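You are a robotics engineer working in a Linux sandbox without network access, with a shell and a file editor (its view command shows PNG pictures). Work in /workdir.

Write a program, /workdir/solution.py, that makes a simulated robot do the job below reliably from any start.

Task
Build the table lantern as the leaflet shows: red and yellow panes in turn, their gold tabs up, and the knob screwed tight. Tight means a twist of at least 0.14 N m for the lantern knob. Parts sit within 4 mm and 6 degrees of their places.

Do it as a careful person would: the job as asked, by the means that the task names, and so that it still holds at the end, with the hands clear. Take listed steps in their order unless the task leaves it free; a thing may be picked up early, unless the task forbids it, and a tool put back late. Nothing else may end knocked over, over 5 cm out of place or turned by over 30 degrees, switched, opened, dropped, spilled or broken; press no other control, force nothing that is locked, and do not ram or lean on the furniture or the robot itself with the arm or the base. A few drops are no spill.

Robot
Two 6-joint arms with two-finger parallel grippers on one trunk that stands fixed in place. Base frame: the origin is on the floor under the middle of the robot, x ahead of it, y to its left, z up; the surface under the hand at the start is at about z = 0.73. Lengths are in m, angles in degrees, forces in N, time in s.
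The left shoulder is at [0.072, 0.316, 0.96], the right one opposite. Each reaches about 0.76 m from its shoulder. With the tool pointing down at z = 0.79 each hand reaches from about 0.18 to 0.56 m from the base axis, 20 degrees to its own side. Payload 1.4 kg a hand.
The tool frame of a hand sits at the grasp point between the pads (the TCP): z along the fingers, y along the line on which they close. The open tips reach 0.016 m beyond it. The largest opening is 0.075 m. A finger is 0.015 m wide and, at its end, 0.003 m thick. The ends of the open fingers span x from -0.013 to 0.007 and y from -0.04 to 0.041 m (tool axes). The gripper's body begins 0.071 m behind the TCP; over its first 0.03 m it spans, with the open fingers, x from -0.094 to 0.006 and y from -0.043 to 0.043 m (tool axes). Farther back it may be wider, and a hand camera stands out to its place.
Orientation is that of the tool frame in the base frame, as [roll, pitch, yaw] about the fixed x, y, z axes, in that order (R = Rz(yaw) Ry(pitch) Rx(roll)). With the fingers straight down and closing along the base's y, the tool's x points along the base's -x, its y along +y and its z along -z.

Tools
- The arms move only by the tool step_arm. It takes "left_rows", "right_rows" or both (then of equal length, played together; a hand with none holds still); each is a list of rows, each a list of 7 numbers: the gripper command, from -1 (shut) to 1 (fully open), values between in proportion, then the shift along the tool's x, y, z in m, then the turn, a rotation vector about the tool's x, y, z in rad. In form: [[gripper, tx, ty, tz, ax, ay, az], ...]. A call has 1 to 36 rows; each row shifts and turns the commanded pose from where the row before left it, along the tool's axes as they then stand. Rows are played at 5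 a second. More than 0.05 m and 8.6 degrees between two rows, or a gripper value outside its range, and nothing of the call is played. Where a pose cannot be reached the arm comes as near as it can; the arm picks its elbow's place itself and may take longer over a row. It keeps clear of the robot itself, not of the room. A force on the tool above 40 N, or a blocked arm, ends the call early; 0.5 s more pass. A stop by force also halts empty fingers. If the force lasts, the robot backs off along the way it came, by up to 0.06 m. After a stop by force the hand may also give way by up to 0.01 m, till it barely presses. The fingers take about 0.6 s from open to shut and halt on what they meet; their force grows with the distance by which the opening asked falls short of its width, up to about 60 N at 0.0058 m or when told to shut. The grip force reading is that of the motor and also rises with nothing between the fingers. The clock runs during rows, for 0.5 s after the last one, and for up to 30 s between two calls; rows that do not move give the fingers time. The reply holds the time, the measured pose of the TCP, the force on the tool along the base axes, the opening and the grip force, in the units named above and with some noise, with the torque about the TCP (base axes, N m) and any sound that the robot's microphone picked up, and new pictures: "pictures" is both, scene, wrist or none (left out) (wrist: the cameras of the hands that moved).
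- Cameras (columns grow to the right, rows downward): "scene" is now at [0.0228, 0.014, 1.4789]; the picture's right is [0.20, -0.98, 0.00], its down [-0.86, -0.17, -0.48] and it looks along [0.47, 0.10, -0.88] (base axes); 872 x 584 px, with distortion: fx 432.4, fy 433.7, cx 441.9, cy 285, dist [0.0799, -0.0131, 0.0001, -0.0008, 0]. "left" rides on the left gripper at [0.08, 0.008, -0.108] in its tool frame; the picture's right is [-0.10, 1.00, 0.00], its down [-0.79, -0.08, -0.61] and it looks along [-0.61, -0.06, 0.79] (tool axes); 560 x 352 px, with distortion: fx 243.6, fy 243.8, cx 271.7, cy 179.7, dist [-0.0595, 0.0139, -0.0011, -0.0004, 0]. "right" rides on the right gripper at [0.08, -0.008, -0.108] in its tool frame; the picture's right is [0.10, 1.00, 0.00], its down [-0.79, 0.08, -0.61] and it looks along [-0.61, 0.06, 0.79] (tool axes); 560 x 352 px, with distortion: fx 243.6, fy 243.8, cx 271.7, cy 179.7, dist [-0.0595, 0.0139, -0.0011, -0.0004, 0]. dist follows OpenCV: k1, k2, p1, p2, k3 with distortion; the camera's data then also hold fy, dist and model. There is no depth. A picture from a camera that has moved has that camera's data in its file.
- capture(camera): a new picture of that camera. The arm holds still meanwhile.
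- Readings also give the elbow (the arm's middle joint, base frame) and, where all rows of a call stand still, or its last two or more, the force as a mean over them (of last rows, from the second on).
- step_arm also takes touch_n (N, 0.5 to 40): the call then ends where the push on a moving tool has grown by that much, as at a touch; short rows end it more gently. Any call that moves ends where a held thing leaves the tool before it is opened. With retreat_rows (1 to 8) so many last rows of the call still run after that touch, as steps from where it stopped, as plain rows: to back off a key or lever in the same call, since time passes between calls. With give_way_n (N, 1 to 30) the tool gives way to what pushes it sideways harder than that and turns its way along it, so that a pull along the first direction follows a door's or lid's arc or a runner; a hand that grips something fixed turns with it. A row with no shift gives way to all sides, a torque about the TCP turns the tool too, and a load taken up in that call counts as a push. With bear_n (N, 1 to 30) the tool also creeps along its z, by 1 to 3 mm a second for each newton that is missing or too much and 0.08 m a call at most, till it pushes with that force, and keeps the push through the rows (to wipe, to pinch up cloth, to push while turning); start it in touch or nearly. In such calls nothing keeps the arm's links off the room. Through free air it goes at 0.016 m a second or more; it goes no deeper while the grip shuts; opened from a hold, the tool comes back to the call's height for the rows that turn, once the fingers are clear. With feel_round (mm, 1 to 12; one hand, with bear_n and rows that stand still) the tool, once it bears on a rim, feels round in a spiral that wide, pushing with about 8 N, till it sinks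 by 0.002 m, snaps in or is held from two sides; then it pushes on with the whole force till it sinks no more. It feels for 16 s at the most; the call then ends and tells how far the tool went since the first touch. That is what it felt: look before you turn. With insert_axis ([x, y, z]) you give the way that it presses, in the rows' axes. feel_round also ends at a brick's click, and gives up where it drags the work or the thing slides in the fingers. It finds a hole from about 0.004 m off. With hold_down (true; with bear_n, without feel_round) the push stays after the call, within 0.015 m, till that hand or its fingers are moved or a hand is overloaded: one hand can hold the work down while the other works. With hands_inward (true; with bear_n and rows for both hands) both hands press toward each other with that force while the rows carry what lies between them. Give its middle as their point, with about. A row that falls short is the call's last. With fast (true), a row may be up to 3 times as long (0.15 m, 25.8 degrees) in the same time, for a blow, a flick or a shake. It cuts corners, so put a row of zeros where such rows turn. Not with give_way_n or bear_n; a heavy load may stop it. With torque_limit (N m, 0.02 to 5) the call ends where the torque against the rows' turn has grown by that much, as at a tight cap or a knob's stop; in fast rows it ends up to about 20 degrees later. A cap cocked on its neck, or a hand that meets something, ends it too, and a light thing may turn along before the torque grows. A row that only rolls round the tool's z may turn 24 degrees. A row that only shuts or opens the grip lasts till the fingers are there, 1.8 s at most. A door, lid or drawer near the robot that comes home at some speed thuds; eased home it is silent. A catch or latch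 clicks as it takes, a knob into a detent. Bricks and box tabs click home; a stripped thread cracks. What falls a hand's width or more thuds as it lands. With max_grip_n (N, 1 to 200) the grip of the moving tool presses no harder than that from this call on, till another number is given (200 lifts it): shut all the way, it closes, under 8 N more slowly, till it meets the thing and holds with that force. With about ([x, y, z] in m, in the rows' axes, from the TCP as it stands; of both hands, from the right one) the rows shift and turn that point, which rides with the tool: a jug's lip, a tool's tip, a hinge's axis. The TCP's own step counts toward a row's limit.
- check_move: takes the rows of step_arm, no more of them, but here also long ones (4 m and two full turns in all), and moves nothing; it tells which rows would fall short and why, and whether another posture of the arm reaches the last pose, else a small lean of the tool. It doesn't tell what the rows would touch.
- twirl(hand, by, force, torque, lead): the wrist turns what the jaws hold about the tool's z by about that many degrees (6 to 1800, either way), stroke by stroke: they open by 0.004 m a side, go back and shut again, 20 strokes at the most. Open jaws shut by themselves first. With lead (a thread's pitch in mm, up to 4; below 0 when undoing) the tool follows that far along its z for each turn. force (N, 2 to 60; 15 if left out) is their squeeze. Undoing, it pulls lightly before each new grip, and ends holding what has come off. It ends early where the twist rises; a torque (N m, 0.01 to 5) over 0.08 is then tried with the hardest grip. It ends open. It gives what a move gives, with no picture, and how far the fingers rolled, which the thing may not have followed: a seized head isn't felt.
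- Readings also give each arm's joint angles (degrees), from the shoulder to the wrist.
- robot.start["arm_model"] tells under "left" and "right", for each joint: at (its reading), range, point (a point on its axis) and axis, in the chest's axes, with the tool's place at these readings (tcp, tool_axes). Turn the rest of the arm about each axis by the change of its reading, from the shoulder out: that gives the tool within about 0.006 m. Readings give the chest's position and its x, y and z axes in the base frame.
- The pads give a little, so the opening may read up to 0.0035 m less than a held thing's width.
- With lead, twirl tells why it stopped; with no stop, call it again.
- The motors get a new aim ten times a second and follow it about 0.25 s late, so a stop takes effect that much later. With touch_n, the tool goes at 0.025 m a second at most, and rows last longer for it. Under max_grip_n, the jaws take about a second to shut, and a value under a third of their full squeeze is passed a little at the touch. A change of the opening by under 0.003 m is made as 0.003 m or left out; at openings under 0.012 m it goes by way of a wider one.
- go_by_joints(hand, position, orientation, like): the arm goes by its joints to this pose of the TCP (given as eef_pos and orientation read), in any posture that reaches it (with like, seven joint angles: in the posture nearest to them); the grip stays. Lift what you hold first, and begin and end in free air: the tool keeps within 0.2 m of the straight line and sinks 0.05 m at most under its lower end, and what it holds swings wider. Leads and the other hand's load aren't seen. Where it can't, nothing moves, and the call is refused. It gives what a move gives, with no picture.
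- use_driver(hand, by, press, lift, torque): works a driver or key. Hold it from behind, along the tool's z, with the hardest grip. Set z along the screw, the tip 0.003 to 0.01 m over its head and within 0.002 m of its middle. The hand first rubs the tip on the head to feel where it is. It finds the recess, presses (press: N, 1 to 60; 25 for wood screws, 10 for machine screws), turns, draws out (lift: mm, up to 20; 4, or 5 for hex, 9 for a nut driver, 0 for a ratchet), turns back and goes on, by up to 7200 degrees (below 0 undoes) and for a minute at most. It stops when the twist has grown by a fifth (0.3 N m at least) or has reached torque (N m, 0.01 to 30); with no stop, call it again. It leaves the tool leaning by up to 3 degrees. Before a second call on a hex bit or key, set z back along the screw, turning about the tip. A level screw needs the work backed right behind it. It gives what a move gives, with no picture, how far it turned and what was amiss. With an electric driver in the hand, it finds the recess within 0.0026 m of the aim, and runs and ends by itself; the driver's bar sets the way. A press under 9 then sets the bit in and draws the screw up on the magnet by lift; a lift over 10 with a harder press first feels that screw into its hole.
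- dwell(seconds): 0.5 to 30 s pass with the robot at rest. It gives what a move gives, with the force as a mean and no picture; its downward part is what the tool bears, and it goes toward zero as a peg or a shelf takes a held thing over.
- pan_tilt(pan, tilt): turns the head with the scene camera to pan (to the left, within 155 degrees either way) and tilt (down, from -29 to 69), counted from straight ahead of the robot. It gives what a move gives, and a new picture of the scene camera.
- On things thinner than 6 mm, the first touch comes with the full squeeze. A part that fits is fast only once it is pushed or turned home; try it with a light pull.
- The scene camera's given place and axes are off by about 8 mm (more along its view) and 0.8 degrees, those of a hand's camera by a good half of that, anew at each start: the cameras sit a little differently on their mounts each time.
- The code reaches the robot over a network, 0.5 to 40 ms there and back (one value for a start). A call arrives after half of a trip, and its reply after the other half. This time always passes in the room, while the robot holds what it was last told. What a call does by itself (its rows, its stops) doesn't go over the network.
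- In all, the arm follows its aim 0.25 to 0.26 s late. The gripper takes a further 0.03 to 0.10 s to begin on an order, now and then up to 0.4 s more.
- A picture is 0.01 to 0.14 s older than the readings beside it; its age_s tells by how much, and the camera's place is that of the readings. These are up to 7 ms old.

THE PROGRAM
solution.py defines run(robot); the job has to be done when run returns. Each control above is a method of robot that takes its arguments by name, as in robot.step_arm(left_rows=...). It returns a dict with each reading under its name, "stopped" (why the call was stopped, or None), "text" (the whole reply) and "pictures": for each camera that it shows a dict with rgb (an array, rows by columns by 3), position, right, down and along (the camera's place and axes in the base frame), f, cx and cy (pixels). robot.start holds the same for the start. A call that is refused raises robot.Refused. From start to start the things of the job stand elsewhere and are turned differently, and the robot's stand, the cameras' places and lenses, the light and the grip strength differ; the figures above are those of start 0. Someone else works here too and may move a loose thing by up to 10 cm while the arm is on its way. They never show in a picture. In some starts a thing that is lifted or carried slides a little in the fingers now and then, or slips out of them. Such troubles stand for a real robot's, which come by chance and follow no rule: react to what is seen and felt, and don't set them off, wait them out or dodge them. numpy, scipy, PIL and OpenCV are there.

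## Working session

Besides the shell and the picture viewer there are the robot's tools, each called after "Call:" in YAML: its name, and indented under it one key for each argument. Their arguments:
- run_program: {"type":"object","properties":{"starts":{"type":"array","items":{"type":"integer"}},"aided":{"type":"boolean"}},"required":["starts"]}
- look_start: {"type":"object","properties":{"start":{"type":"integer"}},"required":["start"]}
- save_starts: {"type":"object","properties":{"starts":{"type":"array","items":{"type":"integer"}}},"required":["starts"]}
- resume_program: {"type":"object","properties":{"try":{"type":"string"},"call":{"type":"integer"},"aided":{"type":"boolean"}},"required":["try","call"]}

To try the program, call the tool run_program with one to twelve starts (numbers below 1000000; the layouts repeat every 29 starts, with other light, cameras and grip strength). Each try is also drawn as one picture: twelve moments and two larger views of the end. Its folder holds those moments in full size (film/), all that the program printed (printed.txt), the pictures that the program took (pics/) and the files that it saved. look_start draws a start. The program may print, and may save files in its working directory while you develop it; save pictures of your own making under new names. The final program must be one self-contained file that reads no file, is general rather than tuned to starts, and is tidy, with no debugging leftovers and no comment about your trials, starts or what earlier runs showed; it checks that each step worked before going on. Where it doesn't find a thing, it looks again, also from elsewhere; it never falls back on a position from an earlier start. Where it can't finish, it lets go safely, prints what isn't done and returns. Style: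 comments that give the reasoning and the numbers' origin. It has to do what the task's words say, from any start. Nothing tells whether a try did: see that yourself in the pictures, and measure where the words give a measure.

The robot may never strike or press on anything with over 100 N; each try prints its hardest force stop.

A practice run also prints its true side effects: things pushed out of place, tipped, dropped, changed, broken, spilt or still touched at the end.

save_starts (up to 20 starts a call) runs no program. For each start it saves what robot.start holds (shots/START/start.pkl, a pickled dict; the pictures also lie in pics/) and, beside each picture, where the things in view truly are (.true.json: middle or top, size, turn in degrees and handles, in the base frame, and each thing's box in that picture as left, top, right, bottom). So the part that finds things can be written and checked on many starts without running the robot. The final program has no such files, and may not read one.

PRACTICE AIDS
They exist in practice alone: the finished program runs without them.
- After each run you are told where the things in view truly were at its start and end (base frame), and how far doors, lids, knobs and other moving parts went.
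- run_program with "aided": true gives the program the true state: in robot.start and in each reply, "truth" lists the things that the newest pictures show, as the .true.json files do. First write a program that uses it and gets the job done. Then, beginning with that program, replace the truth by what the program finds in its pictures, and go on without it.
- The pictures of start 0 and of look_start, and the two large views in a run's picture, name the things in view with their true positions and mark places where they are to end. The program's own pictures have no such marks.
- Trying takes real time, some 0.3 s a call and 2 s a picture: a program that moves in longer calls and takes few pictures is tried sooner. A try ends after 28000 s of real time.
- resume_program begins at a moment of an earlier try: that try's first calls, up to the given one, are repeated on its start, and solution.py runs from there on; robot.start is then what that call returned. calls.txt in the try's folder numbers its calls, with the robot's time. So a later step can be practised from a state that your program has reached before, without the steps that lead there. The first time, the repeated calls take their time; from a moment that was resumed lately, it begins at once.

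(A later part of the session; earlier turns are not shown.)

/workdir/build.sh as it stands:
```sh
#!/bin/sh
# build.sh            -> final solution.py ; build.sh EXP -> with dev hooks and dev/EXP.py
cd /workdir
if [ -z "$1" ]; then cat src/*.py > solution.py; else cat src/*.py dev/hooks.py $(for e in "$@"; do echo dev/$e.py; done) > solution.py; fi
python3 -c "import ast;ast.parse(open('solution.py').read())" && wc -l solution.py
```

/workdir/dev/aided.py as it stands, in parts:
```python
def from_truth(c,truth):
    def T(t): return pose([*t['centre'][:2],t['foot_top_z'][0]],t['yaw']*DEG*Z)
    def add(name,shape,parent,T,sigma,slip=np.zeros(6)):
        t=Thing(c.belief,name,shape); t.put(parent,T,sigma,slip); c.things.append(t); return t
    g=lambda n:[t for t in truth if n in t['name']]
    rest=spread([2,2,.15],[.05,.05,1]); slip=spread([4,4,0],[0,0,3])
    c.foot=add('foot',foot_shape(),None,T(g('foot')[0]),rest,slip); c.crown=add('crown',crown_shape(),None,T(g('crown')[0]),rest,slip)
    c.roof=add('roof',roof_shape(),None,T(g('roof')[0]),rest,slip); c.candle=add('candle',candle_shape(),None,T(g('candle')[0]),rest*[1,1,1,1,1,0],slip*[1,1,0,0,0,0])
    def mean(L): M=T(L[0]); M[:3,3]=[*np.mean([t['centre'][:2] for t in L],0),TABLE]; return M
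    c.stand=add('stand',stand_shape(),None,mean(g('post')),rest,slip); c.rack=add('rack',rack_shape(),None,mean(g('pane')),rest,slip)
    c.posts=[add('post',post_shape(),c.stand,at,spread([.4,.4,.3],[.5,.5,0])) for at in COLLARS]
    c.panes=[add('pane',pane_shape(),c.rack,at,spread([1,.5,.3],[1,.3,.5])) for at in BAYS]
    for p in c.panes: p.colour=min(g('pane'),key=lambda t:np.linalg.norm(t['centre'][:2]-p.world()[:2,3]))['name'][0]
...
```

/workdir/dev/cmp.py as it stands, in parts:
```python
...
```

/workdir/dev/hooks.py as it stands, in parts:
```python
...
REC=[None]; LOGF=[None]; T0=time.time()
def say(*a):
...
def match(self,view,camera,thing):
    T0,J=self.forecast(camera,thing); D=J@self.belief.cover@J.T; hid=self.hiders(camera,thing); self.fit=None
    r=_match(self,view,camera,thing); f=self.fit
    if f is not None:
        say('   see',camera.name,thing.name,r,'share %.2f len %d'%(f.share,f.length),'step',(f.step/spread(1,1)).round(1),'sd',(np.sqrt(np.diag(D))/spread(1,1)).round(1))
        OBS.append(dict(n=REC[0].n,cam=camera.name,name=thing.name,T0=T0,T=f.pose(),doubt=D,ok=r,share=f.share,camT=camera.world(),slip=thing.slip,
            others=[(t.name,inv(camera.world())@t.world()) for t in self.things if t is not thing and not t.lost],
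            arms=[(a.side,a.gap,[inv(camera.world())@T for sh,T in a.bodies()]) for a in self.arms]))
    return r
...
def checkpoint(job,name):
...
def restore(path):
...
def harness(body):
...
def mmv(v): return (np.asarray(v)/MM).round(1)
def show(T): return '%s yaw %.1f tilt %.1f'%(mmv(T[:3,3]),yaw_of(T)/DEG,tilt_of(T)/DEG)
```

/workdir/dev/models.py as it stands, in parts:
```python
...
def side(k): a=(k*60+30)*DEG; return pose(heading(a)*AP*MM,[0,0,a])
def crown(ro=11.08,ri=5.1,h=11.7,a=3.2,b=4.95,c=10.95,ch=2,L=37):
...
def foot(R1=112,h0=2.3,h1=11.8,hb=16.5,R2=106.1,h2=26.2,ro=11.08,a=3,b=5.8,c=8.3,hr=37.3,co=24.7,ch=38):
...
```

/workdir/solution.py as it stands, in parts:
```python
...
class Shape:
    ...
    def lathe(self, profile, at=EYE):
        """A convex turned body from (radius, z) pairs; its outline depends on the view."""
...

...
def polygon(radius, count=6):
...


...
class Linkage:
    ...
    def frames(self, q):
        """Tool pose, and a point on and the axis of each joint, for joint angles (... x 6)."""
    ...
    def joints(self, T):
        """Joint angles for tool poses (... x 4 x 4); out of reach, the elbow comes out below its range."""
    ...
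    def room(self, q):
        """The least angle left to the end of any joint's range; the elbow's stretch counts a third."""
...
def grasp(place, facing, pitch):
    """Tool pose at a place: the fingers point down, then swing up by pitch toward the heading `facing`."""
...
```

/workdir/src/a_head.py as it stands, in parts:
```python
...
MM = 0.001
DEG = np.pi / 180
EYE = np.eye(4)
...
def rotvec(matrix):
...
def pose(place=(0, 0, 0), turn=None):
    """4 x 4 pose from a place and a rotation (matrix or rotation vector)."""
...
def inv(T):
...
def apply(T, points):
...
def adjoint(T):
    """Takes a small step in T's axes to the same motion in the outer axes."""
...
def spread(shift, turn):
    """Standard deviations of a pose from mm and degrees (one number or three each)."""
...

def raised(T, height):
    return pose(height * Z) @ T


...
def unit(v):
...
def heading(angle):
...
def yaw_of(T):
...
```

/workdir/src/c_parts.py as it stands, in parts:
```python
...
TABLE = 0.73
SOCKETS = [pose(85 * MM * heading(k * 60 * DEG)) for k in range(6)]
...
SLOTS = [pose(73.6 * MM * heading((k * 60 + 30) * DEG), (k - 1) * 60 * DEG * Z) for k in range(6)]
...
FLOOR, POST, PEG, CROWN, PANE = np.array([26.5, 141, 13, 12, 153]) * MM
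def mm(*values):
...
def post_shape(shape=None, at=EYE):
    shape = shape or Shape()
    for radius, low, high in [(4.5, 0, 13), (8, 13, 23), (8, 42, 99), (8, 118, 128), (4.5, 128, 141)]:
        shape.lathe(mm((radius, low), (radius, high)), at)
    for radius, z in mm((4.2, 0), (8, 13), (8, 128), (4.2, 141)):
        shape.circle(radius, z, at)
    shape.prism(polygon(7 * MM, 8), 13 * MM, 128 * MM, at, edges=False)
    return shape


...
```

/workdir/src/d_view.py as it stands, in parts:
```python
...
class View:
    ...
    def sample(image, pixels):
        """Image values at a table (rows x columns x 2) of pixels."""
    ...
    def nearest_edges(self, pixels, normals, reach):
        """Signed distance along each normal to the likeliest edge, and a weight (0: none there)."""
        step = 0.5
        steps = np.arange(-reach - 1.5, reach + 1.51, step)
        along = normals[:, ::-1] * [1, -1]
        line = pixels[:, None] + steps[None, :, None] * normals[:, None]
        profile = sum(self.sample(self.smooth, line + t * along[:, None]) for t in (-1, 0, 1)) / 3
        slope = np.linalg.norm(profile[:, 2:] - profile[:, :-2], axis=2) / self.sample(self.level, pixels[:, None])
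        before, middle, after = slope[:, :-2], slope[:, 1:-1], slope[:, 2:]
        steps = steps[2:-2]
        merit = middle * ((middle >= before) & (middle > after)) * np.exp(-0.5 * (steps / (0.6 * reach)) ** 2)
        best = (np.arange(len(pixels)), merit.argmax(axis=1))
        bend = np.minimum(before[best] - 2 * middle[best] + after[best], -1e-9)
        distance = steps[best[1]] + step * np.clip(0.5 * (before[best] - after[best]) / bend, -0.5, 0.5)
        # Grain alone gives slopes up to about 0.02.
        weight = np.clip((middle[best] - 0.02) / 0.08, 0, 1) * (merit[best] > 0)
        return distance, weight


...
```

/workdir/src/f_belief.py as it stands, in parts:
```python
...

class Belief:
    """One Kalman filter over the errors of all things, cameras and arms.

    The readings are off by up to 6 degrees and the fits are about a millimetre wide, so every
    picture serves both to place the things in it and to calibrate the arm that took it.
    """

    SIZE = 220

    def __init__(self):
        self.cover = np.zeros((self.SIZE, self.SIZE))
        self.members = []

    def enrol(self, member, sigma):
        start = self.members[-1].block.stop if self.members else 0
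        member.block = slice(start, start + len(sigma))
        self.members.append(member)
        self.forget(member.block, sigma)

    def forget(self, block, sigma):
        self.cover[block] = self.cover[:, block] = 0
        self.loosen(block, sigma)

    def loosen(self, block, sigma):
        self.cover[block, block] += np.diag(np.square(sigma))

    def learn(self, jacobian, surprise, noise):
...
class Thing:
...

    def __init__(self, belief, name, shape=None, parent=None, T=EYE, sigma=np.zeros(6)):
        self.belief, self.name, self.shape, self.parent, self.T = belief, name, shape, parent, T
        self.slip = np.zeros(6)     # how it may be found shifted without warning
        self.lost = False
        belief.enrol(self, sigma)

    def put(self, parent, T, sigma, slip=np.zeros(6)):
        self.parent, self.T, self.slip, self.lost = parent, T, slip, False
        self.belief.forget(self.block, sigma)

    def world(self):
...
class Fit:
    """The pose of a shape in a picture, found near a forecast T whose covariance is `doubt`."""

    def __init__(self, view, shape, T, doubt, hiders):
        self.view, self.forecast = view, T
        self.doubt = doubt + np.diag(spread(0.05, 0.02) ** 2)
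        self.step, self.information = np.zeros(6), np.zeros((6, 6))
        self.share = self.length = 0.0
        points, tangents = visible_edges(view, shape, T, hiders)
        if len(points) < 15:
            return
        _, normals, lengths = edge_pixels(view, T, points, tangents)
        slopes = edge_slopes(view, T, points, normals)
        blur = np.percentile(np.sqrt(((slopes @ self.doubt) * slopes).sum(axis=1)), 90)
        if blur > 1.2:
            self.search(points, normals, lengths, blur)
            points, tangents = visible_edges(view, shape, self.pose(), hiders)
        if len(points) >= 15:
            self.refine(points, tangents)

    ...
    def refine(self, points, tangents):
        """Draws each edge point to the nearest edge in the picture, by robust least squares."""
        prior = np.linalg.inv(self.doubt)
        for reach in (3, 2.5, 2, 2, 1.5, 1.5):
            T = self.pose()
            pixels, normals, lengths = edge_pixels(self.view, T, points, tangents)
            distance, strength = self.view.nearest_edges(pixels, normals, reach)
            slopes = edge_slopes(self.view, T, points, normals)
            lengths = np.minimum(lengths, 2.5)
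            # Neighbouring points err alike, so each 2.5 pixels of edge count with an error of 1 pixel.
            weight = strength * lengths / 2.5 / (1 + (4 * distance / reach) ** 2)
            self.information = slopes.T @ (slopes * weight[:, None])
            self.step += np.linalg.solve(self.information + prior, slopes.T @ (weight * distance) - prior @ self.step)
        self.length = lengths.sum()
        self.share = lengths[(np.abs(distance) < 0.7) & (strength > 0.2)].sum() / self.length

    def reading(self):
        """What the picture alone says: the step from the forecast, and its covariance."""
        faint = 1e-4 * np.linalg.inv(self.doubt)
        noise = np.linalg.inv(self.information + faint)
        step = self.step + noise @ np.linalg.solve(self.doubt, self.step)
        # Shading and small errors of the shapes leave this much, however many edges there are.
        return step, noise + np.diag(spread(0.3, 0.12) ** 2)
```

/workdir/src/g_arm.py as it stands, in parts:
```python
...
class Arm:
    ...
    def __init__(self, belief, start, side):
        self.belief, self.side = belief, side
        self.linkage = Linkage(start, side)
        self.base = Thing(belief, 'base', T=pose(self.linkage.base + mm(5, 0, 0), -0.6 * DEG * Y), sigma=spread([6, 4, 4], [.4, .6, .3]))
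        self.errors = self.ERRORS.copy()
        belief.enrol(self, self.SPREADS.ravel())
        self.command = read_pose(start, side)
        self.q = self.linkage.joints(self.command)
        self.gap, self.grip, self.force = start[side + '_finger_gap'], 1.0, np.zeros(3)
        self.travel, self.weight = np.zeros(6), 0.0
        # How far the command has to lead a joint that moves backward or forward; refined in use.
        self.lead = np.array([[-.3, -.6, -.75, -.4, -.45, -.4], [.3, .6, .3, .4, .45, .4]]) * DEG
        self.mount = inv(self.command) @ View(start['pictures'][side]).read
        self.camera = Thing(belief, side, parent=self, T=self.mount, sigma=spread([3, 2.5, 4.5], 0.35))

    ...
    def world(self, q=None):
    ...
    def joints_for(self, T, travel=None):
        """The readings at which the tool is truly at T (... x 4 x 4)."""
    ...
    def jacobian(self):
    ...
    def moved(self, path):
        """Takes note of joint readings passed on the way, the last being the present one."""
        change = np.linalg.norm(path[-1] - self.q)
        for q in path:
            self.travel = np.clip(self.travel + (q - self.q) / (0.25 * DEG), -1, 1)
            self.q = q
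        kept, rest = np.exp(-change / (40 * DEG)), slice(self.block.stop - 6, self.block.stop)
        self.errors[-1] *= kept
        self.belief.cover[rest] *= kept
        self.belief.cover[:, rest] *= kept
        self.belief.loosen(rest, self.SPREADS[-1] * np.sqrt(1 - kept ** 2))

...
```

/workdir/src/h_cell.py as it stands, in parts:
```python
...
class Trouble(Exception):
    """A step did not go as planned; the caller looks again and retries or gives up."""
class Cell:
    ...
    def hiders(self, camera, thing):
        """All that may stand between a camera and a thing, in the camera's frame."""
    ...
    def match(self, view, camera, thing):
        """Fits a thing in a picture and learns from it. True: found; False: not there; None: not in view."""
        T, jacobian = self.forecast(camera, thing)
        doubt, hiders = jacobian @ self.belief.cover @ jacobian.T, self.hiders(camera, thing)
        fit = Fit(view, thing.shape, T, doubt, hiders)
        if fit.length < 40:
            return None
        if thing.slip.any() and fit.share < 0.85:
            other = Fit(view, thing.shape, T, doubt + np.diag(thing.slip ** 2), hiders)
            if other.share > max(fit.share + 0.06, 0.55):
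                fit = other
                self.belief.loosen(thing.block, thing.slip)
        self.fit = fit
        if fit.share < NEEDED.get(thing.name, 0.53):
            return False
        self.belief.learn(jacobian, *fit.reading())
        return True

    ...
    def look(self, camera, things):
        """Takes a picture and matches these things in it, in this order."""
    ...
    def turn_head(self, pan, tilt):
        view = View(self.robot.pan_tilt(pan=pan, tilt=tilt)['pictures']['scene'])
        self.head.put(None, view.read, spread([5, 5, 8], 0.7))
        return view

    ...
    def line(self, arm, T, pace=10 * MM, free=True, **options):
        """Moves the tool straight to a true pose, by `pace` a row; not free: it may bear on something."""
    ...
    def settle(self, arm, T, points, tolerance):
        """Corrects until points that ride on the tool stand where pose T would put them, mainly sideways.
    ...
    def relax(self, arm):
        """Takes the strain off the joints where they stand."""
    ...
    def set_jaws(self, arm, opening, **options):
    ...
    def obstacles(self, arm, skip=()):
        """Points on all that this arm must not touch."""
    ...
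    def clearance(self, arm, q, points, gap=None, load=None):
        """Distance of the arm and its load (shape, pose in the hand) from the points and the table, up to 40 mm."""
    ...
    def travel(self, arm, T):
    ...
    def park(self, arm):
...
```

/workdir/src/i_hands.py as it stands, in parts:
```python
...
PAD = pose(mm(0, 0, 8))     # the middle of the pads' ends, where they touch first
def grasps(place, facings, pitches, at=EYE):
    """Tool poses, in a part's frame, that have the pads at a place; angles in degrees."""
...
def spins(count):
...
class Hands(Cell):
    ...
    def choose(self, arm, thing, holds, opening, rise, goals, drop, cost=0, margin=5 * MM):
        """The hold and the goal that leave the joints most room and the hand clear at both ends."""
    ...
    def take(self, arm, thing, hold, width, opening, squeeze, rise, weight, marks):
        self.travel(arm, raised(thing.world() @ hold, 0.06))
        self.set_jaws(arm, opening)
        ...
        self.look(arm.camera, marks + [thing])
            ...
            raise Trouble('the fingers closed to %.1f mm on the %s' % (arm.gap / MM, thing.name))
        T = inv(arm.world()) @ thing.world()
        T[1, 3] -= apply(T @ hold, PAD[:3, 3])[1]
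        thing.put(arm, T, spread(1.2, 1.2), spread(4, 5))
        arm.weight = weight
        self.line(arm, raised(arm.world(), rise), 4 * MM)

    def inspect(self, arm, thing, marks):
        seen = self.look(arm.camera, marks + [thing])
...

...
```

View /workdir/view/a.png

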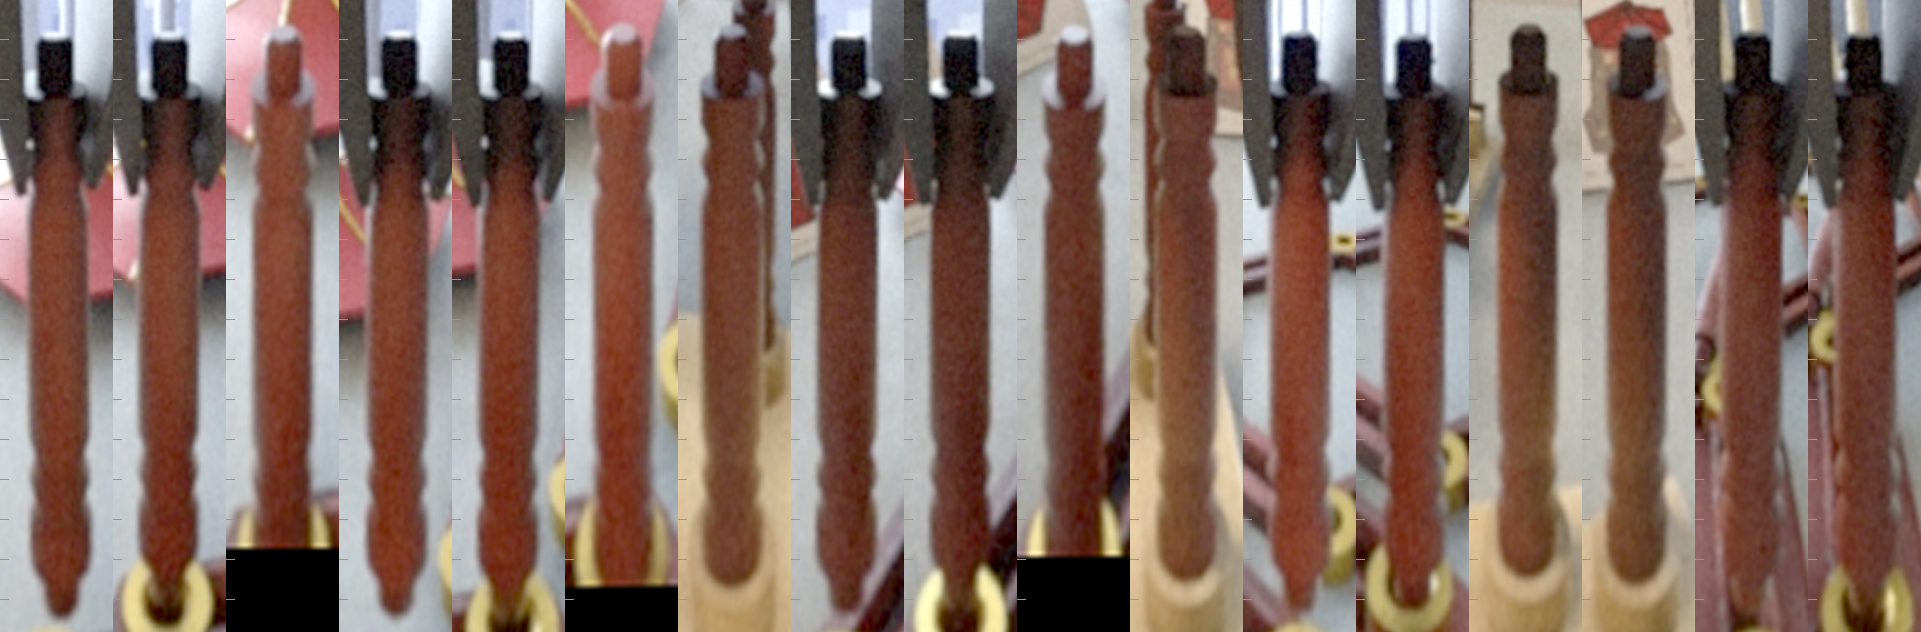

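```bash
cd /workdir && cp -r src src_v1 && python3 - <<'EOF'
def sub(f,a,b,n=1):
    s=open(f).read(); assert a in s,(f,a); open(f,'w').write(s.replace(a,b))
sub('src/a_head.py','''def raised(T, height):''','''def doubt(shift, turn, at=EYE):
    """Covariance of a pose that is off by so many mm and degrees in the frame `at`."""
    root = adjoint(at) * spread(shift, turn)
    return root @ root.T


def raised(T, height):''')
sub('src/c_parts.py','''    for radius, low, high in [(4.5, 0, 13), (8, 13, 23), (8, 42, 99), (8, 118, 128), (4.5, 128, 141)]:
        shape.lathe(mm((radius, low), (radius, high)), at)
    for radius, z in mm((4.2, 0), (8, 13), (8, 128), (4.2, 141)):''','''    for radius, low, high in [(4.5, 1, 13), (7.5, 13, 22), (7.5, 42, 99), (7.5, 119, 128), (4.5, 128, 140)]:
        shape.lathe(mm((radius, low), (radius, high)), at)
    for radius, z in mm((3.8, 0), (7.5, 13), (7.5, 128), (3.8, 141)):''')
sub('src/c_parts.py','polygon(7 * MM, 8), 13','polygon(6.5 * MM, 8), 13')
sub('src/d_view.py','''        """Signed distance along each normal to the likeliest edge, and a weight (0: none there)."""''','''        """Along each normal: the distance to the likeliest edge, its weight (0: none) and its way to the light."""''')
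sub('src/d_view.py','''        slope = np.linalg.norm(profile[:, 2:] - profile[:, :-2], axis=2) / self.sample(self.level, pixels[:, None])
''','''        change = profile[:, 2:] - profile[:, :-2]
        slope = np.linalg.norm(change, axis=2) / self.sample(self.level, pixels[:, None])
''')
sub('src/d_view.py','''        return distance, weight
''','''        return distance, weight, unit(change[:, 1:-1][best] + 1e-9).sum(axis=1) / np.sqrt(3)
''')
s=open('src/f_belief.py').read()
s=s.replace('''    def enrol(self, member, sigma):
        start = self.members[-1].block.stop if self.members else 0
        member.block = slice(start, start + len(sigma))
        self.members.append(member)
        self.forget(member.block, sigma)

    def forget(self, block, sigma):
        self.cover[block] = self.cover[:, block] = 0
        self.loosen(block, sigma)

    def loosen(self, block, sigma):
        self.cover[block, block] += np.diag(np.square(sigma))
''','''    def enrol(self, member, cover):
        start = self.members[-1].block.stop if self.members else 0
        member.block = slice(start, start + len(cover))
        self.members.append(member)
        self.loosen(member.block, cover)

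    def loosen(self, block, cover):
        self.cover[block, block] += cover

    def recast(self, block, jacobian):
        """Makes a block's errors a linear function of all present errors."""
        self.cover[block] = jacobian @ self.cover
        self.cover[:, block] = self.cover @ jacobian.T
''')
s=s.replace('''    def __init__(self, belief, name, shape=None, parent=None, T=EYE, sigma=np.zeros(6)):
        self.belief, self.name, self.shape, self.parent, self.T = belief, name, shape, parent, T
        self.slip = np.zeros(6)     # how it may be found shifted without warning
        self.lost = False
        belief.enrol(self, sigma)

    def put(self, parent, T, sigma, slip=np.zeros(6)):
        self.parent, self.T, self.slip, self.lost = parent, T, slip, False
        self.belief.forget(self.block, sigma)
''','''    def __init__(self, belief, name, shape=None, parent=None, T=EYE, cover=FIXED):
        self.belief, self.name, self.shape, self.parent, self.T = belief, name, shape, parent, T
        self.slip = FIXED       # how it may be found shifted without warning
        self.lost = False
        belief.enrol(self, cover)

    def put(self, parent, T, cover, slip=FIXED):
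        """Gives it a new pose that owes nothing to the old one."""
        self.parent, self.T, self.slip, self.lost = parent, T, slip, False
        self.belief.recast(self.block, np.zeros((6, Belief.SIZE)))
        self.belief.loosen(self.block, cover)

    def pass_to(self, parent, cover, slip):
        """Gives it a new parent where it stands; cover is what the change may do to its pose."""
        T = self.world()
        self.belief.recast(self.block, adjoint(inv(T)) @ (self.jacobian() - parent.jacobian()))
        self.belief.loosen(self.block, cover)
        self.parent, self.T, self.slip = parent, inv(parent.world()) @ T, slip
''')
s=s.replace('''class Belief:''','''FIXED = np.zeros((6, 6))


class Belief:''')
s=s.replace('''near a forecast T whose covariance is `doubt`."""

    def __init__(self, view, shape, T, doubt, hiders):
        self.view, self.forecast = view, T
        self.doubt = doubt + np.diag(spread(0.05, 0.02) ** 2)''','''near a forecast T whose covariance is `cover`."""

    def __init__(self, view, shape, T, cover, hiders):
        self.view, self.forecast = view, T
        self.cover = cover + doubt(0.05, 0.02)''').replace('self.doubt','self.cover')
s=s.replace('''        """Draws each edge point to the nearest edge in the picture, by robust least squares."""
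        prior = np.linalg.inv(self.cover)
''','''        """Draws each edge point to the nearest edge in the picture, by robust least squares.

        Blur and gloss shift all edges toward the dark by up to half a pixel. That shift is fitted
        too, for on a slender part it would pass for several millimetres of distance.
        """
        prior, bias = np.linalg.inv(self.cover), 0.0
''')
s=s.replace('''distance, strength = self''','''distance, strength, lighter = self''')
s=s.replace('''            weight = strength * lengths / 2.5 / (1 + (4 * distance / reach) ** 2)
            self.information = slopes.T @ (slopes * weight[:, None])
            self.step += np.linalg.solve(self.information + prior, slopes.T @ (weight * distance) - prior @ self.step)
''','''            miss = distance - bias * lighter
            weight = strength * lengths / 2.5 / (1 + (4 * miss / reach) ** 2)
            to_bias = weight * lighter / (weight @ lighter ** 2 + 1 / 0.4 ** 2)
            weighted = slopes.T * weight - np.outer(slopes.T @ (weight * lighter), to_bias)
            self.information = weighted @ slopes
            change = np.linalg.solve(self.information + prior, weighted @ distance - prior @ self.step)
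            self.step, bias = self.step + change, to_bias @ (distance - slopes @ change)
        self.bias = bias
''').replace("(np.abs(distance) < 0.7)","(np.abs(miss) < 0.7)").replace("noise + np.diag(spread(0.3, 0.12) ** 2)","noise + doubt(0.3, 0.12)")
open('src/f_belief.py','w').write(s)
sub('src/g_arm.py','sigma=spread([6, 4, 4], [.4, .6, .3])','cover=doubt([6, 4, 4], [.4, .6, .3])')
sub('src/g_arm.py','belief.enrol(self, self.SPREADS.ravel())','belief.enrol(self, np.diag(self.SPREADS.ravel() ** 2))')
sub('src/g_arm.py','sigma=spread([3, 2.5, 4.5], 0.35)','cover=doubt([3, 2.5, 4.5], 0.35)')
sub('src/g_arm.py','self.SPREADS[-1] * np.sqrt(1 - kept ** 2)','np.diag(self.SPREADS[-1] ** 2) * (1 - kept ** 2)')
sub('src/h_cell.py','''        doubt, hiders = jacobian @ self.belief.cover @ jacobian.T, self.hiders(camera, thing)
        fit = Fit(view, thing.shape, T, doubt, hiders)
        if fit.length < 40:''','''        cover, hiders = jacobian @ self.belief.cover @ jacobian.T, self.hiders(camera, thing)
        fit = Fit(view, thing.shape, T, cover, hiders)
        if fit.length < 60:''')
sub('src/h_cell.py','doubt + np.diag(thing.slip ** 2)','cover + thing.slip')
sub('src/h_cell.py','spread([5, 5, 8], 0.7)','doubt([5, 5, 8], 0.7)')
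s=open('src/i_hands.py').read()
s=s.replace('''        T = inv(arm.world()) @ thing.world()
        T[1, 3] -= apply(T @ hold, PAD[:3, 3])[1]
        thing.put(arm, T, spread(1.2, 1.2), spread(4, 5))
''','''        # The pads centre the thing and square it to themselves; it stays free to pivot between them.
        pads = inv(thing.world()) @ arm.world() @ PAD
        thing.pass_to(arm, doubt([.5, 1, .5], [1, 1.5, 1], pads), doubt([3, .5, 3], [1.5, 7, 1.5], pads))
        thing.T[1, 3] -= apply(thing.T @ hold, PAD[:3, 3])[1]
''')
s=s[:s.index('    def inspect(')]+'''    def other(self, arm):
        return self.arms[arm is self.left]

    def watch(self, arm, target):
        """Posts an idle arm where its camera sees the lantern from the side, across the working arm's view."""
        across = yaw_of(pose(turn=np.c_[target - self.other(arm).linkage.base, Y, Z]))
        options = []
        for facing, distance, dip in itertools.product(np.arange(-130, 131, 10) * DEG, (0.3, 0.34, 0.38), np.array([15, 25, 35]) * DEG):
            # The camera sees past the fingers best some 18 degrees off the tool's axis.
            T = grasp(target - distance * (np.cos(dip) * heading(facing) - np.sin(dip) * Z), facing, 72 * DEG - dip) @ pose(-arm.mount[:3, 3])
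            q = arm.joints_for(T)
            if arm.linkage.room(q) > 4 * DEG and T[2, 3] > 0.9:
                options.append((abs(np.sin(facing - across)) - distance - abs(dip - 25 * DEG) - 0.3 * abs(q[0]) + min(q[1], 0), q, T))
        points = self.obstacles(arm)
        for _, q, T in sorted(options, key=lambda option: -option[0]):
            if self.clearance(arm, q, points, 0.075) > 35 * MM:
                self.travel(arm, T)
                self.set_jaws(arm, 0.075)
                return
        self.park(arm)

    def inspect(self, arm, things):
        """Looks at a held thing and its goal with the hand's own camera and from the side."""
        return [self.look(camera, things) for camera in (arm.camera, self.other(arm).camera)]

    def release(self, arm, thing, opening, base, T, cover, slip, rise):
        arm.weight = 0.0
        self.relax(arm)
        self.set_jaws(arm, opening)
        thing.put(base, T, cover, slip)
        self.line(arm, raised(arm.world(), rise), 5 * MM)
'''
open('src/i_hands.py','w').write(s)
sub('dev/aided.py','slip=np.zeros(6)','slip=FIXED')
sub('dev/aided.py','rest=spread([2,2,.15],[.05,.05,1]); slip=spread([4,4,0],[0,0,3])','rest=doubt([2,2,.15],[.05,.05,1]); slip=doubt([4,4,0],[0,0,3])')
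sub('dev/aided.py','rest*[1,1,1,1,1,0],slip*[1,1,0,0,0,0]','doubt([2,2,.15],[.05,.05,0]),doubt([4,4,0],0)')
sub('dev/aided.py','spread([.4','doubt([.4'); sub('dev/aided.py','spread([1,.5','doubt([1,.5')
sub('dev/hooks.py',"'share %.2f len %d'%(f.share,f.length)","'share %.2f len %d b %.2f'%(f.share,f.length,getattr(f,'bias',0))")
EOF
cat > dev/common.py <<'EOF'
def state(a):
    r=[x[2] for x in REC[0].log if a.side+'_grasp_force' in x[2]][-1]
    return 'gap %.1f F %s cmd-q %s w %.1f'%(a.gap/MM,a.force,((a.linkage.joints(a.command)-a.q)/DEG).round(1),a.weight)
def flat(T): return pose([*T[:2,3],TABLE],yaw_of(T)*Z)
O=np.zeros((1,3)); ALL=range(0,360,15)
def off(c,thing,goal):
    D=inv(goal)@thing.world(); return '%s %s'%(mmv(D[:3,3]),(rotvec(D)/DEG).round(1))
def insert(c,a,thing,seat,entry,points,tol,marks,probe=6*MM,tries=4):
    tool=lambda h: raised(c.foot.world()@seat,h)@inv(thing.T)
    c.travel(a,tool(entry+25*MM)); c.inspect(a,marks+[thing])
    for k in range(tries):
        c.line(a,tool(entry+5*MM),4*MM); c.inspect(a,marks+[thing])
        miss=c.settle(a,tool(entry+3*MM),apply(thing.T,points),tol)
        say('  above',off(c,thing,raised(c.foot.world()@seat,entry)))
        c.line(a,tool(entry-probe),2*MM,free=False)
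        say('  probe',off(c,thing,raised(c.foot.world()@seat,entry)),state(a))
        if (inv(c.foot.world()@seat)@thing.world())[2,3]<entry-0.55*probe: return True
        c.line(a,raised(a.world(),8*MM),3*MM)
    raise Trouble('not in')
def seat_down(c,a,thing,seat,over=2*MM):
    c.line(a,raised(c.foot.world()@seat,-over)@inv(thing.T),2*MM,free=False); say('  seated',off(c,thing,c.foot.world()@seat),state(a))
def placed(c): return [p for p in c.posts if p.parent is c.foot]
def do_post(c,a):
    post=min([p for p in c.posts if p.parent is c.stand],key=lambda p:np.linalg.norm(p.world()[:2,3]-a.linkage.base[:2]))
    free=[S for S in SOCKETS if all(np.linalg.norm(p.T[:2,3]-S[:2,3])>0.02 for p in placed(c))]
    S=max(free,key=lambda S:np.linalg.norm((c.foot.world()@S)[:2,3]-a.linkage.base[:2]))
    hold,goal,m=c.choose(a,post,grasps(mm(0,0,92),ALL,(20,25,30)),0.032,0.04,c.foot.world()@S@pose(FLOOR*Z)@spins(24),0.04)
    c.take(a,post,hold,0.016,0.032,60,0.04,0.3,[c.foot,c.stand]); say('post',state(a))
    rel=inv(c.foot.world())@goal
    insert(c,a,post,rel,0.0135,O,0.7*MM,[c.foot]); seat_down(c,a,post,rel,0)
    c.release(a,post,0.032,c.foot,rel,doubt([.4,.4,.5],[.5,.5,0]),doubt([.3,.3,1],[2.5,2.5,0]),0.06); c.look(c.other(a).camera,[c.foot,post])
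def do_crown(c,a):
    holds=np.vstack([grasps(mm(0,0,10.5),(0,180),(10,20,30),at) for at in SLOTS])
    seat=pose((FLOOR+POST-PEG)*Z)
    hold,goal,m=c.choose(a,c.crown,holds,0.045,0.05,c.foot.world()@seat@spins(6),0.03,margin=0.001); say('merit',m/DEG,show(c.crown.world()@hold),show(goal@hold))
    c.take(a,c.crown,hold,0.022,0.045,60,0.05,0.8,[c.foot,c.roof]); say(state(a))
    rel=inv(c.foot.world())@goal
    insert(c,a,c.crown,rel,0.013,np.array([S[:3,3] for S in SOCKETS]),1.2*MM,[c.foot]+c.posts); seat_down(c,a,c.crown,rel)
    c.inspect(a,[c.foot,c.crown]); say('crown',off(c,c.crown,c.foot.world()@rel))
    c.release(a,c.crown,0.045,c.foot,rel,doubt([1,1,.5],[.3,.3,.5]),doubt([2,2,4],[3,3,2]),0.06); c.inspect(a,[c.foot,c.crown]); say('crown',off(c,c.crown,c.foot.world()@rel))
def upgrade(c):
    SH=dict(foot=foot_shape,crown=crown_shape,candle=candle_shape,post=post_shape,stand=stand_shape,pane=pane_shape,rack=rack_shape,roof=roof_shape,knob=knob_shape)
    for t in c.things:
        t.shape=SH[t.name]()
        if np.ndim(t.slip)==1: t.slip=np.diag(t.slip**2)
    for t in [c.head]+[a.camera for a in c.arms]: t.slip=FIXED
    return c
EOF
cat > dev/e5.py <<'EOF'
def body(robot):
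    c=upgrade(restore('/workdir/runs/008_start27/cp_candle.pkl')); L,R=c.arms; a=L
    c.watch(R,c.foot.world()[:3,3]+0.11*Z); say('watch',R.q/DEG,show(R.world())); c.look(R.camera,[c.foot,c.crown,c.candle])
    for k in range(6): do_post(c,a)
    c.park(R); c.watch(L,c.foot.world()[:3,3]+0.13*Z); say('watch',L.q/DEG,show(L.world())); c.look(c.head,[c.foot]+c.posts)
    checkpoint(c,'posts')
    do_crown(c,R); c.park(R); c.look(c.head,[c.foot,c.crown]); say('crown',show(c.crown.T))
    checkpoint(c,'crown')
run=harness(body)
EOF
./build.sh aided common e5
cat > dev/fake.py <<'EOF'
# offline: load solution.py with a checkpoint (no robot)
import sys,pickle
G={'__name__':'sol'}
exec(compile(open('/workdir/solution.py').read(),'solution.py','exec'),G); globals().update({k:v for k,v in G.items() if not k.startswith('__')})
G['say']=print
EOF
python3 - <<'EOF'
exec(open('/workdir/dev/fake.py').read())
c=upgrade(restore('/workdir/runs/008_start27/cp_candle.pkl')); L,R=c.arms
c.travel=lambda a,T: print(a.side,show(T),a.joints_for(T)/DEG,'cam',mmv((T@a.mount)[:3,3]),mmv(a.linkage.frames(a.joints_for(T))[1][2])); c.set_jaws=lambda *a:None; c.park=lambda a:print('park')
c.watch(R,c.foot.world()[:3,3]+0.11*Z)
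R.q=c.PARK*[-1,1,1,1,1,1]
c.watch(L,c.foot.world()[:3,3]+0.13*Z)
EOF
```

```text
1317 solution.py
right [341.9 -79.8 951.3] yaw -90.0 tilt 133.0 [ 24.69   2.36 115.26  36.35 -42.03 -55.77] cam [ 349.7 -213.1  966.8] [  88.2 -287.1 1223.8]
left [342.5 197.6 971.9] yaw 90.0 tilt 133.0 [ -1.98   1.13 110.07  64.95  48.14  83.45] cam [349.7 330.6 986.8] [  85.3  299.1 1223.9]
```

```bash
cd /workdir && sed -i 's/(0.3, 0.34, 0.38), np.array/(0.37, 0.4, 0.43), np.array/' src/i_hands.py && ./build.sh aided common e5 && python3 - <<'EOF'
exec(open('/workdir/dev/fake.py').read())
c=upgrade(restore('/workdir/runs/008_start27/cp_candle.pkl')); L,R=c.arms
c.travel=lambda a,T: print(a.side,show(T),a.joints_for(T)/DEG,'cam',mmv((T@a.mount)[:3,3]),mmv(a.linkage.frames(a.joints_for(T))[1][2])); c.set_jaws=lambda *a:None; c.park=lambda a:print('park')
c.watch(R,c.foot.world()[:3,3]+0.11*Z)
R.q=c.PARK*[-1,1,1,1,1,1]
c.watch(L,c.foot.world()[:3,3]+0.13*Z)
EOF
```

```text
1317 solution.py
right [ 341.9 -197.7 1006.3] yaw -90.0 tilt 133.0 [  2.1    0.69 102.97  72.49 -47.23 -86.77] cam [ 349.7 -331.  1021.7] [  83.3 -299.2 1224. ]
left [ 307.4  256.7 1001.5] yaw 100.0 tilt 133.0 [ 11.85  -8.27 112.06  76.64  47.98  89.06] cam [ 291.5  389.  1016.4] [  42.5  296.3 1221.3]
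```

Call:
resume_program:
  try: "008_start27"
  call: 52
  aided: true

```text
start 27: the program ran to its end; ended at 434 s after 188 calls; force stops 0; side effects: none; picture: runs/011_start27/film.png
truly, at the start (base frame, m): lantern foot middle [0.399, 0.136, 0.75], turned -92.0 degrees; battery candle middle [0.544, 0.077, 0.777], turned 3.0 degrees; lantern post middle [0.305, 0.367, 0.82], turned -163.0 degrees; lantern post middle [0.358, 0.383, 0.82], turned -163.0 degrees; lantern post middle [0.41, 0.4, 0.82], turned -163.0 degrees; lantern post middle [0.321, 0.315, 0.82], turned -163.0 degrees; lantern post middle [0.374, 0.332, 0.82], turned -163.0 degrees; lantern post middle [0.426, 0.348, 0.82], turned -163.0 degrees; fish pane middle [0.336, 0.507, 0.82], turned -94.0 degrees; blossom pane middle [0.384, 0.504, 0.82], turned -94.0 degrees; fish pane middle [0.483, 0.497, 0.82], turned -94.0 degrees; blossom pane middle [0.436, 0.5, 0.82], turned -94.0 degrees; fish pane middle [0.533, 0.494, 0.82], turned -94.0 degrees; blossom pane middle [0.583, 0.491, 0.82], turned -94.0 degrees; crown frame middle [0.34, -0.144, 0.736], turned -71.0 degrees; lantern roof middle [0.583, -0.159, 0.779], turned -6.0 degrees
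truly, at the end (base frame, m): lantern foot middle [0.351, 0.059, 0.75], turned -72.0 degrees; battery candle middle [0.352, 0.059, 0.803], turned -88.0 degrees; lantern post middle [0.434, 0.041, 0.827], turned 79.0 degrees; lantern post middle [0.407, 0.122, 0.827], turned -132.0 degrees; lantern post middle [0.325, 0.14, 0.827], turned 123.0 degrees; lantern post middle [0.377, -0.023, 0.827], turned -132.0 degrees; lantern post middle [0.294, -0.004, 0.827], turned 154.0 degrees; lantern post middle [0.268, 0.076, 0.827], turned 168.0 degrees; fish pane middle [0.336, 0.507, 0.82], turned -94.0 degrees; blossom pane middle [0.384, 0.504, 0.82], turned -94.0 degrees; blossom pane middle [0.436, 0.5, 0.82], turned -94.0 degrees; fish pane middle [0.533, 0.494, 0.82], turned -94.0 degrees; blossom pane middle [0.583, 0.491, 0.82], turned -94.0 degrees; crown frame middle [0.35, 0.058, 0.891], turned -72.0 degrees; lantern roof middle [0.583, -0.159, 0.779], turned -6.0 degrees; lantern knob middle [0.321, -0.304, 0.744], turned -151.0 degrees
```

```bash
cd /workdir && d=$(ls -d runs/* | tail -1); echo $d; grep -v "see " $d/dev.txt | cut -c1-160; python3 dev/cmp.py $(basename $d) post 0 200 | cut -c1-130
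```

```text
runs/011_start27
[54] watch [  2.17   0.8  102.68  72.37 -47.02 -86.84] [ 344.  -199.3 1007.1] yaw -89.7 tilt 133.2
[66] post gap 14.7 F [ 0.6 -0.8 -2.4] cmd-q [ 0.1 -0.4 -1.1  0.4 -0.1  0.2] w 0.2
[74]   above [0.1 0.2 4.5] [0.3 0.1 0.3]
[75]   probe [ 1.   0.9 -7.3] [ 0.3 -0.3  0.2] gap 14.7 F [-0.6  1.   1.3] cmd-q [-0.   0.7  0.3 -0.8 -0.2  0.6] w -0.1
[76]   seated [-0.   0.3  0.2] [ 0.2 -0.2  0.2] gap 14.7 F [0.3 0.6 2.8] cmd-q [ 0.1  0.7  0.6 -1.   0.7  0.7] w -0.1
[89] post gap 14.7 F [-0.8 -0.3 -2.4] cmd-q [-0.1 -0.  -0.8  0.   0.  -0.1] w -0.7
[96]   above [-0.6  0.   2.2] [-0.4  0.4  0.2]
[97]   probe [ 0.   0.8 -7.2] [-0.   0.1  0.1] gap 14.7 F [ 0.5 -1.1  1.4] cmd-q [ 0.6  0.5  0.5 -0.4  0.7  0.6] w -0.2
[98]   seated [ 0.4  1.  -0.5] [-0.   0.1  0. ] gap 14.7 F [-2.2  0.4  3.7] cmd-q [ 0.4  0.6  0.7 -0.6  0.5  0.5] w -0.2
[111] post gap 14.5 F [-1.1 -0.1 -3. ] cmd-q [ 0.1 -0.2 -1.   0.1  0.1 -0. ] w -0.2
[120]   above [0.7 0.4 4.6] [ 0.6  0.  -0.1]
[121]   probe [-0.4  0.7 -4. ] [0.3 0.2 0.1] gap 14.5 F [-1.6  1.6  2.4] cmd-q [ 0.2  1.2  0.2 -0.9 -0.2  0.2] w 0.4
[122]   seated [ 0.8  0.1 -0.1] [-0.1 -0.1 -0. ] gap 14.5 F [-1.3  1.   1.3] cmd-q [ 0.1  0.7  0.4 -1.   0.4  0.4] w 0.4
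[135] post gap 14.7 F [ 0.5 -0.5 -2.9] cmd-q [ 0.2 -0.6 -0.5 -0.1 -0.   0.1] w 0.4
[145]   above [0.6 0.5 4. ] [-0.1  0.1  0.2]
[146]   probe [ 0.3  0.5 -6.6] [-0.  -0.2  0.2] gap 14.7 F [-1.4 -0.3  3.2] cmd-q [ 0.4  0.7  0.6 -0.8  0.4  0.7] w -0.2
[147]   seated [0.1 0.3 0.1] [-0.1 -0.2  0.1] gap 14.7 F [ 0.1 -0.4  3.8] cmd-q [ 0.2  0.8  0.7 -1.   0.   0.5] w -0.2
[160] post gap 14.7 F [ 0.4  0.2 -3.4] cmd-q [ 0.  -0.6 -0.3 -0.2  0.1  0.1] w 0.3
[170]   above [-0.8  0.1  3.1] [ 0.3  0.9 -0.1]
[171]   probe [-1.2  0.8 -6.1] [0.4 0.1 0.1] gap 14.7 F [0.8 0.9 1.7] cmd-q [-0.3  0.5  0.5 -0.9 -0.8 -0.1] w 0.6
[172]   seated [-0.7  0.9  1. ] [ 0.3  0.2 -0. ] gap 14.7 F [0.1 0.4 1.5] cmd-q [-0.2  0.9  0.4 -1.1 -0.8  0.5] w 0.6
[185] post gap 14.7 F [-0.4  0.  -2.2] cmd-q [ 0.1 -0.6 -0.6 -0.1  0.1  0.1] w 0.5
[194]   above [0.1 0.8 2.1] [-0.4 -0.4 -0.4]
[195]   probe [-0.2  0.9 -6.8] [-0.2 -0.4 -0.1] gap 14.7 F [-0.2 -0.7  2.1] cmd-q [ 0.2  0.1  1.3 -1.4 -0.1 -0.2] w 0.1
[196]   seated [-0.1  0.3  0.5] [-0.2 -0.3  0. ] gap 14.7 F [-0.1 -0.5  2.2] cmd-q [ 0.2  0.4  1.4 -1.8 -0.5  0.1] w 0.1
[203] watch [ 12.32  -8.44 111.79  76.83  47.71  89.34] [ 307.4  257.8 1002.9] yaw 99.7 tilt 133.1
[204] CHECKPOINT posts
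[204] merit 17.77571565338207 [ 269.8 -172.4  747.5] yaw -70.7 tilt 150.0 [281.   32.4 902. ] yaw -72.1 tilt 150.0
[213] gap 21.0 F [ 0.2 -0.4 -3.2] cmd-q [-0.1 -0.6 -0.7 -0.  -0.2  0. ] w 0.8
[221]   above [ 0.3 -0.6  4.5] [-0.3 -0.1 -0.2]
[222]   probe [-0.8  1.  -2.4] [ 0.2  0.1 -0. ] gap 21.0 F [-0.2  0.1  0.6] cmd-q [-0.1  0.3  0.7 -1.3  0.2 -0.5] w 1.0
[229]   above [-0.3 -1.1  2.9] [-0.3 -0.5  0. ]
[230]   probe [-0.8 -0.2 -3.5] [-0.1  0.1  0.1] gap 21.0 F [-0.4  0.5  0.9] cmd-q [-0.4  0.3  0.7 -1.3 -0.6 -0.4] w 0.8
[231]   seated [ 0.2 -0.7  0.5] [ 0.  -0.1  0. ] gap 21.0 F [-0.6  1.2  0.9] cmd-q [-0.1  0.6  0.4 -1.3  0.2 -0. ] w 0.8
[233] crown [-0.2 -0.5  1.1] [ 0.1 -0.1  0.1]
[238] crown [ 0.1 -0.5  0.4] [-0.  0. -0.]
[240] crown [  0.1  -0.4 155. ] yaw -0.0 tilt 0.0
[240] CHECKPOINT crown
[240] END real 394 s, cpu 37 s
59 left True 0.78 est [305.2 367.6 820.5] lean [ 0.1 -0. ] | est-truth [0.2 0.6 0.5] tilt 0 z [0.75, 0.891] yaw -163.0
61 left True 0.85 est [305.3 367.7 820.7] lean [0.1 0. ] | est-truth [0.3 0.7 0.7] tilt 0 z [0.75, 0.891] yaw -163.0
69 left True 0.73 est [431.8  41.6 867.7] lean [-0.5  0.8] | est-truth [-1.2 -0.4 -0.3] tilt 0 z [0.797, 0.939] yaw 79.0
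70 right True 0.90 est [432.4  41.5 869.1] lean [ 0.1 -0.3] | est-truth [-0.6 -0.5  1.1] tilt 0 z [0.798, 0.939] yaw 79.0
72 left True 0.73 est [431.5  41.8 843.9] lean [-0.1  0.6] | est-truth [-1.5 -0.2 -0.1] tilt 1 z [0.773, 0.915] yaw 79.0
73 right True 0.86 est [431.7  41.8 844.2] lean [ 0.6 -0.1] | est-truth [-1.3 -0.2  0.2] tilt 1 z [0.773, 0.915] yaw 79.0
80 right True 0.76 est [433.2  40.9 827. ] lean [ 0.2 -0.1] | est-truth [-0.8 -0.1  0. ] tilt 0 z [0.757, 0.898] yaw 79.0
83 left True 0.75 est [321.1 315.7 820.5] lean [-0.2 -0.1] | est-truth [0.1 0.7 0.5] tilt 0 z [0.75, 0.891] yaw -163.0
85 left True 0.74 est [321.1 315.7 820.6] lean [-0.1 -0.1] | est-truth [0.1 0.7 0.6] tilt 0 z [0.75, 0.891] yaw -163.0
91 left True 0.77 est [375.6 -24.6 863.3] lean [-0.  -0.2] | est-truth [-1.4 -0.6 -0.7] tilt 1 z [0.793, 0.935] yaw -132.0
92 right True 0.56 est [375.6 -24.6 863.3] lean [ 0.  -0.2] | est-truth [-1.4 -0.6 -0.7] tilt 1 z [0.793, 0.934] yaw -132.0
94 left True 0.76 est [377.  -25.  846.8] lean [-0.3  0.3] | est-truth [-1.  -0.  -0.2] tilt 0 z [0.777, 0.918] yaw -132.0
95 right True 0.45 est [377.  -25.  846.8] lean [-0.2  0.2] | est-truth [-1.  -0.  -0.2] tilt 0 z [0.777, 0.918] yaw -132.0
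102 right True 0.68 est [375.9 -22.2 827. ] lean [ 0.  -0.1] | est-truth [-1.1  0.8 -0. ] tilt 0 z [0.757, 0.898] yaw -132.0
105 left True 0.70 est [358.  383.6 820.5] lean [ 0.1 -0.1] | est-truth [-0.   0.6  0.5] tilt 0 z [0.75, 0.891] yaw -163.0
107 left True 0.75 est [358.1 383.6 820.7] lean [ 0.1 -0.1] | est-truth [0.1 0.6 0.7] tilt 0 z [0.75, 0.891] yaw -163.0
113 left True 0.85 est [405.6 120.8 865.4] lean [-0.3  0.1] | est-truth [-0.4 -0.2 -0.6] tilt 0 z [0.795, 0.936] yaw -132.0
114 right True 0.77 est [405.6 121.  866.6] lean [ 0.5 -0.5] | est-truth [-0.4  0.   0.6] tilt 0 z [0.795, 0.936] yaw -132.0
116 left True 0.73 est [405.9 120.6 846.7] lean [-0.4  0.6] | est-truth [-1.1  0.6 -0.3] tilt 1 z [0.777, 0.918] yaw -132.0
117 right True 0.81 est [405.7 120.8 846.8] lean [-0.5  0.7] | est-truth [-1.3  0.8 -0.2] tilt 1 z [0.777, 0.918] yaw -132.0
126 right True 0.65 est [406.6 121.9 827.1] lean [-0. -0.] | est-truth [-0.4 -0.1  0.1] tilt 0 z [0.757, 0.898] yaw -132.0
129 left True 0.82 est [373.9 332.2 820.6] lean [ 0. -0.] | est-truth [-0.1  0.2  0.6] tilt 0 z [0.75, 0.891] yaw -163.0
131 left True 0.82 est [373.8 332.2 820.7] lean [-0. -0.] | est-truth [-0.2  0.2  0.7] tilt 0 z [0.75, 0.891] yaw -163.0
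137 left True 0.71 est [291.9  -8.5 867.1] lean [-0.4  0.6] | est-truth [-1.1  0.5  0.1] tilt 0 z [0.796, 0.938] yaw 153.0
138 right True 0.82 est [291.7  -8.4 867.1] lean [-0.4  0.5] | est-truth [-1.3  0.6  0.1] tilt 0 z [0.796, 0.938] yaw 153.0
140 left True 0.72 est [292.7  -3.7 846.2] lean [-0.3  0.1] | est-truth [-1.3  0.3  0.2] tilt 0 z [0.776, 0.917] yaw 154.0
141 right True 0.72 est [292.7  -3.8 846.2] lean [-0.3  0.1] | est-truth [-1.3  0.2  0.2] tilt 0 z [0.776, 0.917] yaw 154.0
151 right True 0.80 est [292.8  -4.3 827. ] lean [ 0. -0.] | est-truth [-1.2 -0.3 -0. ] tilt 0 z [0.757, 0.898] yaw 154.0
154 left True 0.83 est [410.6 400.1 820.5] lean [ 0.1 -0. ] | est-truth [0.6 0.1 0.5] tilt 0 z [0.75, 0.891] yaw -163.0
156 left True 0.86 est [410.6 399.9 820.6] lean [ 0.2 -0.1] | est-truth [ 0.6 -0.1  0.6] tilt 0 z [0.75, 0.891] yaw -163.0
162 left True 0.65 est [324.1 136.2 866.7] lean [-0.  1.] | est-truth [-0.9  0.2 -0.3] tilt 1 z [0.796, 0.937] yaw 123.0
163 right True 0.89 est [324.4 136.2 867.4] lean [ 0.4 -0.2] | est-truth [-0.6  0.2  1.4] tilt 1 z [0.796, 0.937] yaw 123.0
165 left True 0.62 est [321.7 139.5 845. ] lean [0.  1.4] | est-truth [-1.3  0.5  0. ] tilt 1 z [0.774, 0.915] yaw 123.0
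176 right True 0.75 est [323.8 139.7 827. ] lean [ 0.1 -0. ] | est-truth [-1.2 -0.3  0. ] tilt 0 z [0.757, 0.898] yaw 123.0
179 left True 0.90 est [425.8 348.5 820.6] lean [ 0. -0.] | est-truth [-0.2  0.5  0.6] tilt 0 z [0.75, 0.891] yaw -163.0
181 left True 0.82 est [425.8 348.5 820.5] lean [ 0.  -0.1] | est-truth [-0.2  0.5  0.5] tilt 0 z [0.75, 0.891] yaw -163.0
187 left True 0.62 est [267.7  73.9 868.6] lean [-0.6  0.6] | est-truth [-1.3  0.9  0.6] tilt 0 z [0.798, 0.939] yaw 168.0
190 left True 0.63 est [267.5  74.9 845.9] lean [-0.1  0.2] | est-truth [-1.5  0.9 -0.1] tilt 0 z [0.775, 0.916] yaw 168.0
200 right True 0.69 est [266.7  76.7 827. ] lean [ 0. -0.] | est-truth [-1.3  0.7  0. ] tilt 0 z [0.757, 0.898] yaw 168.0
```

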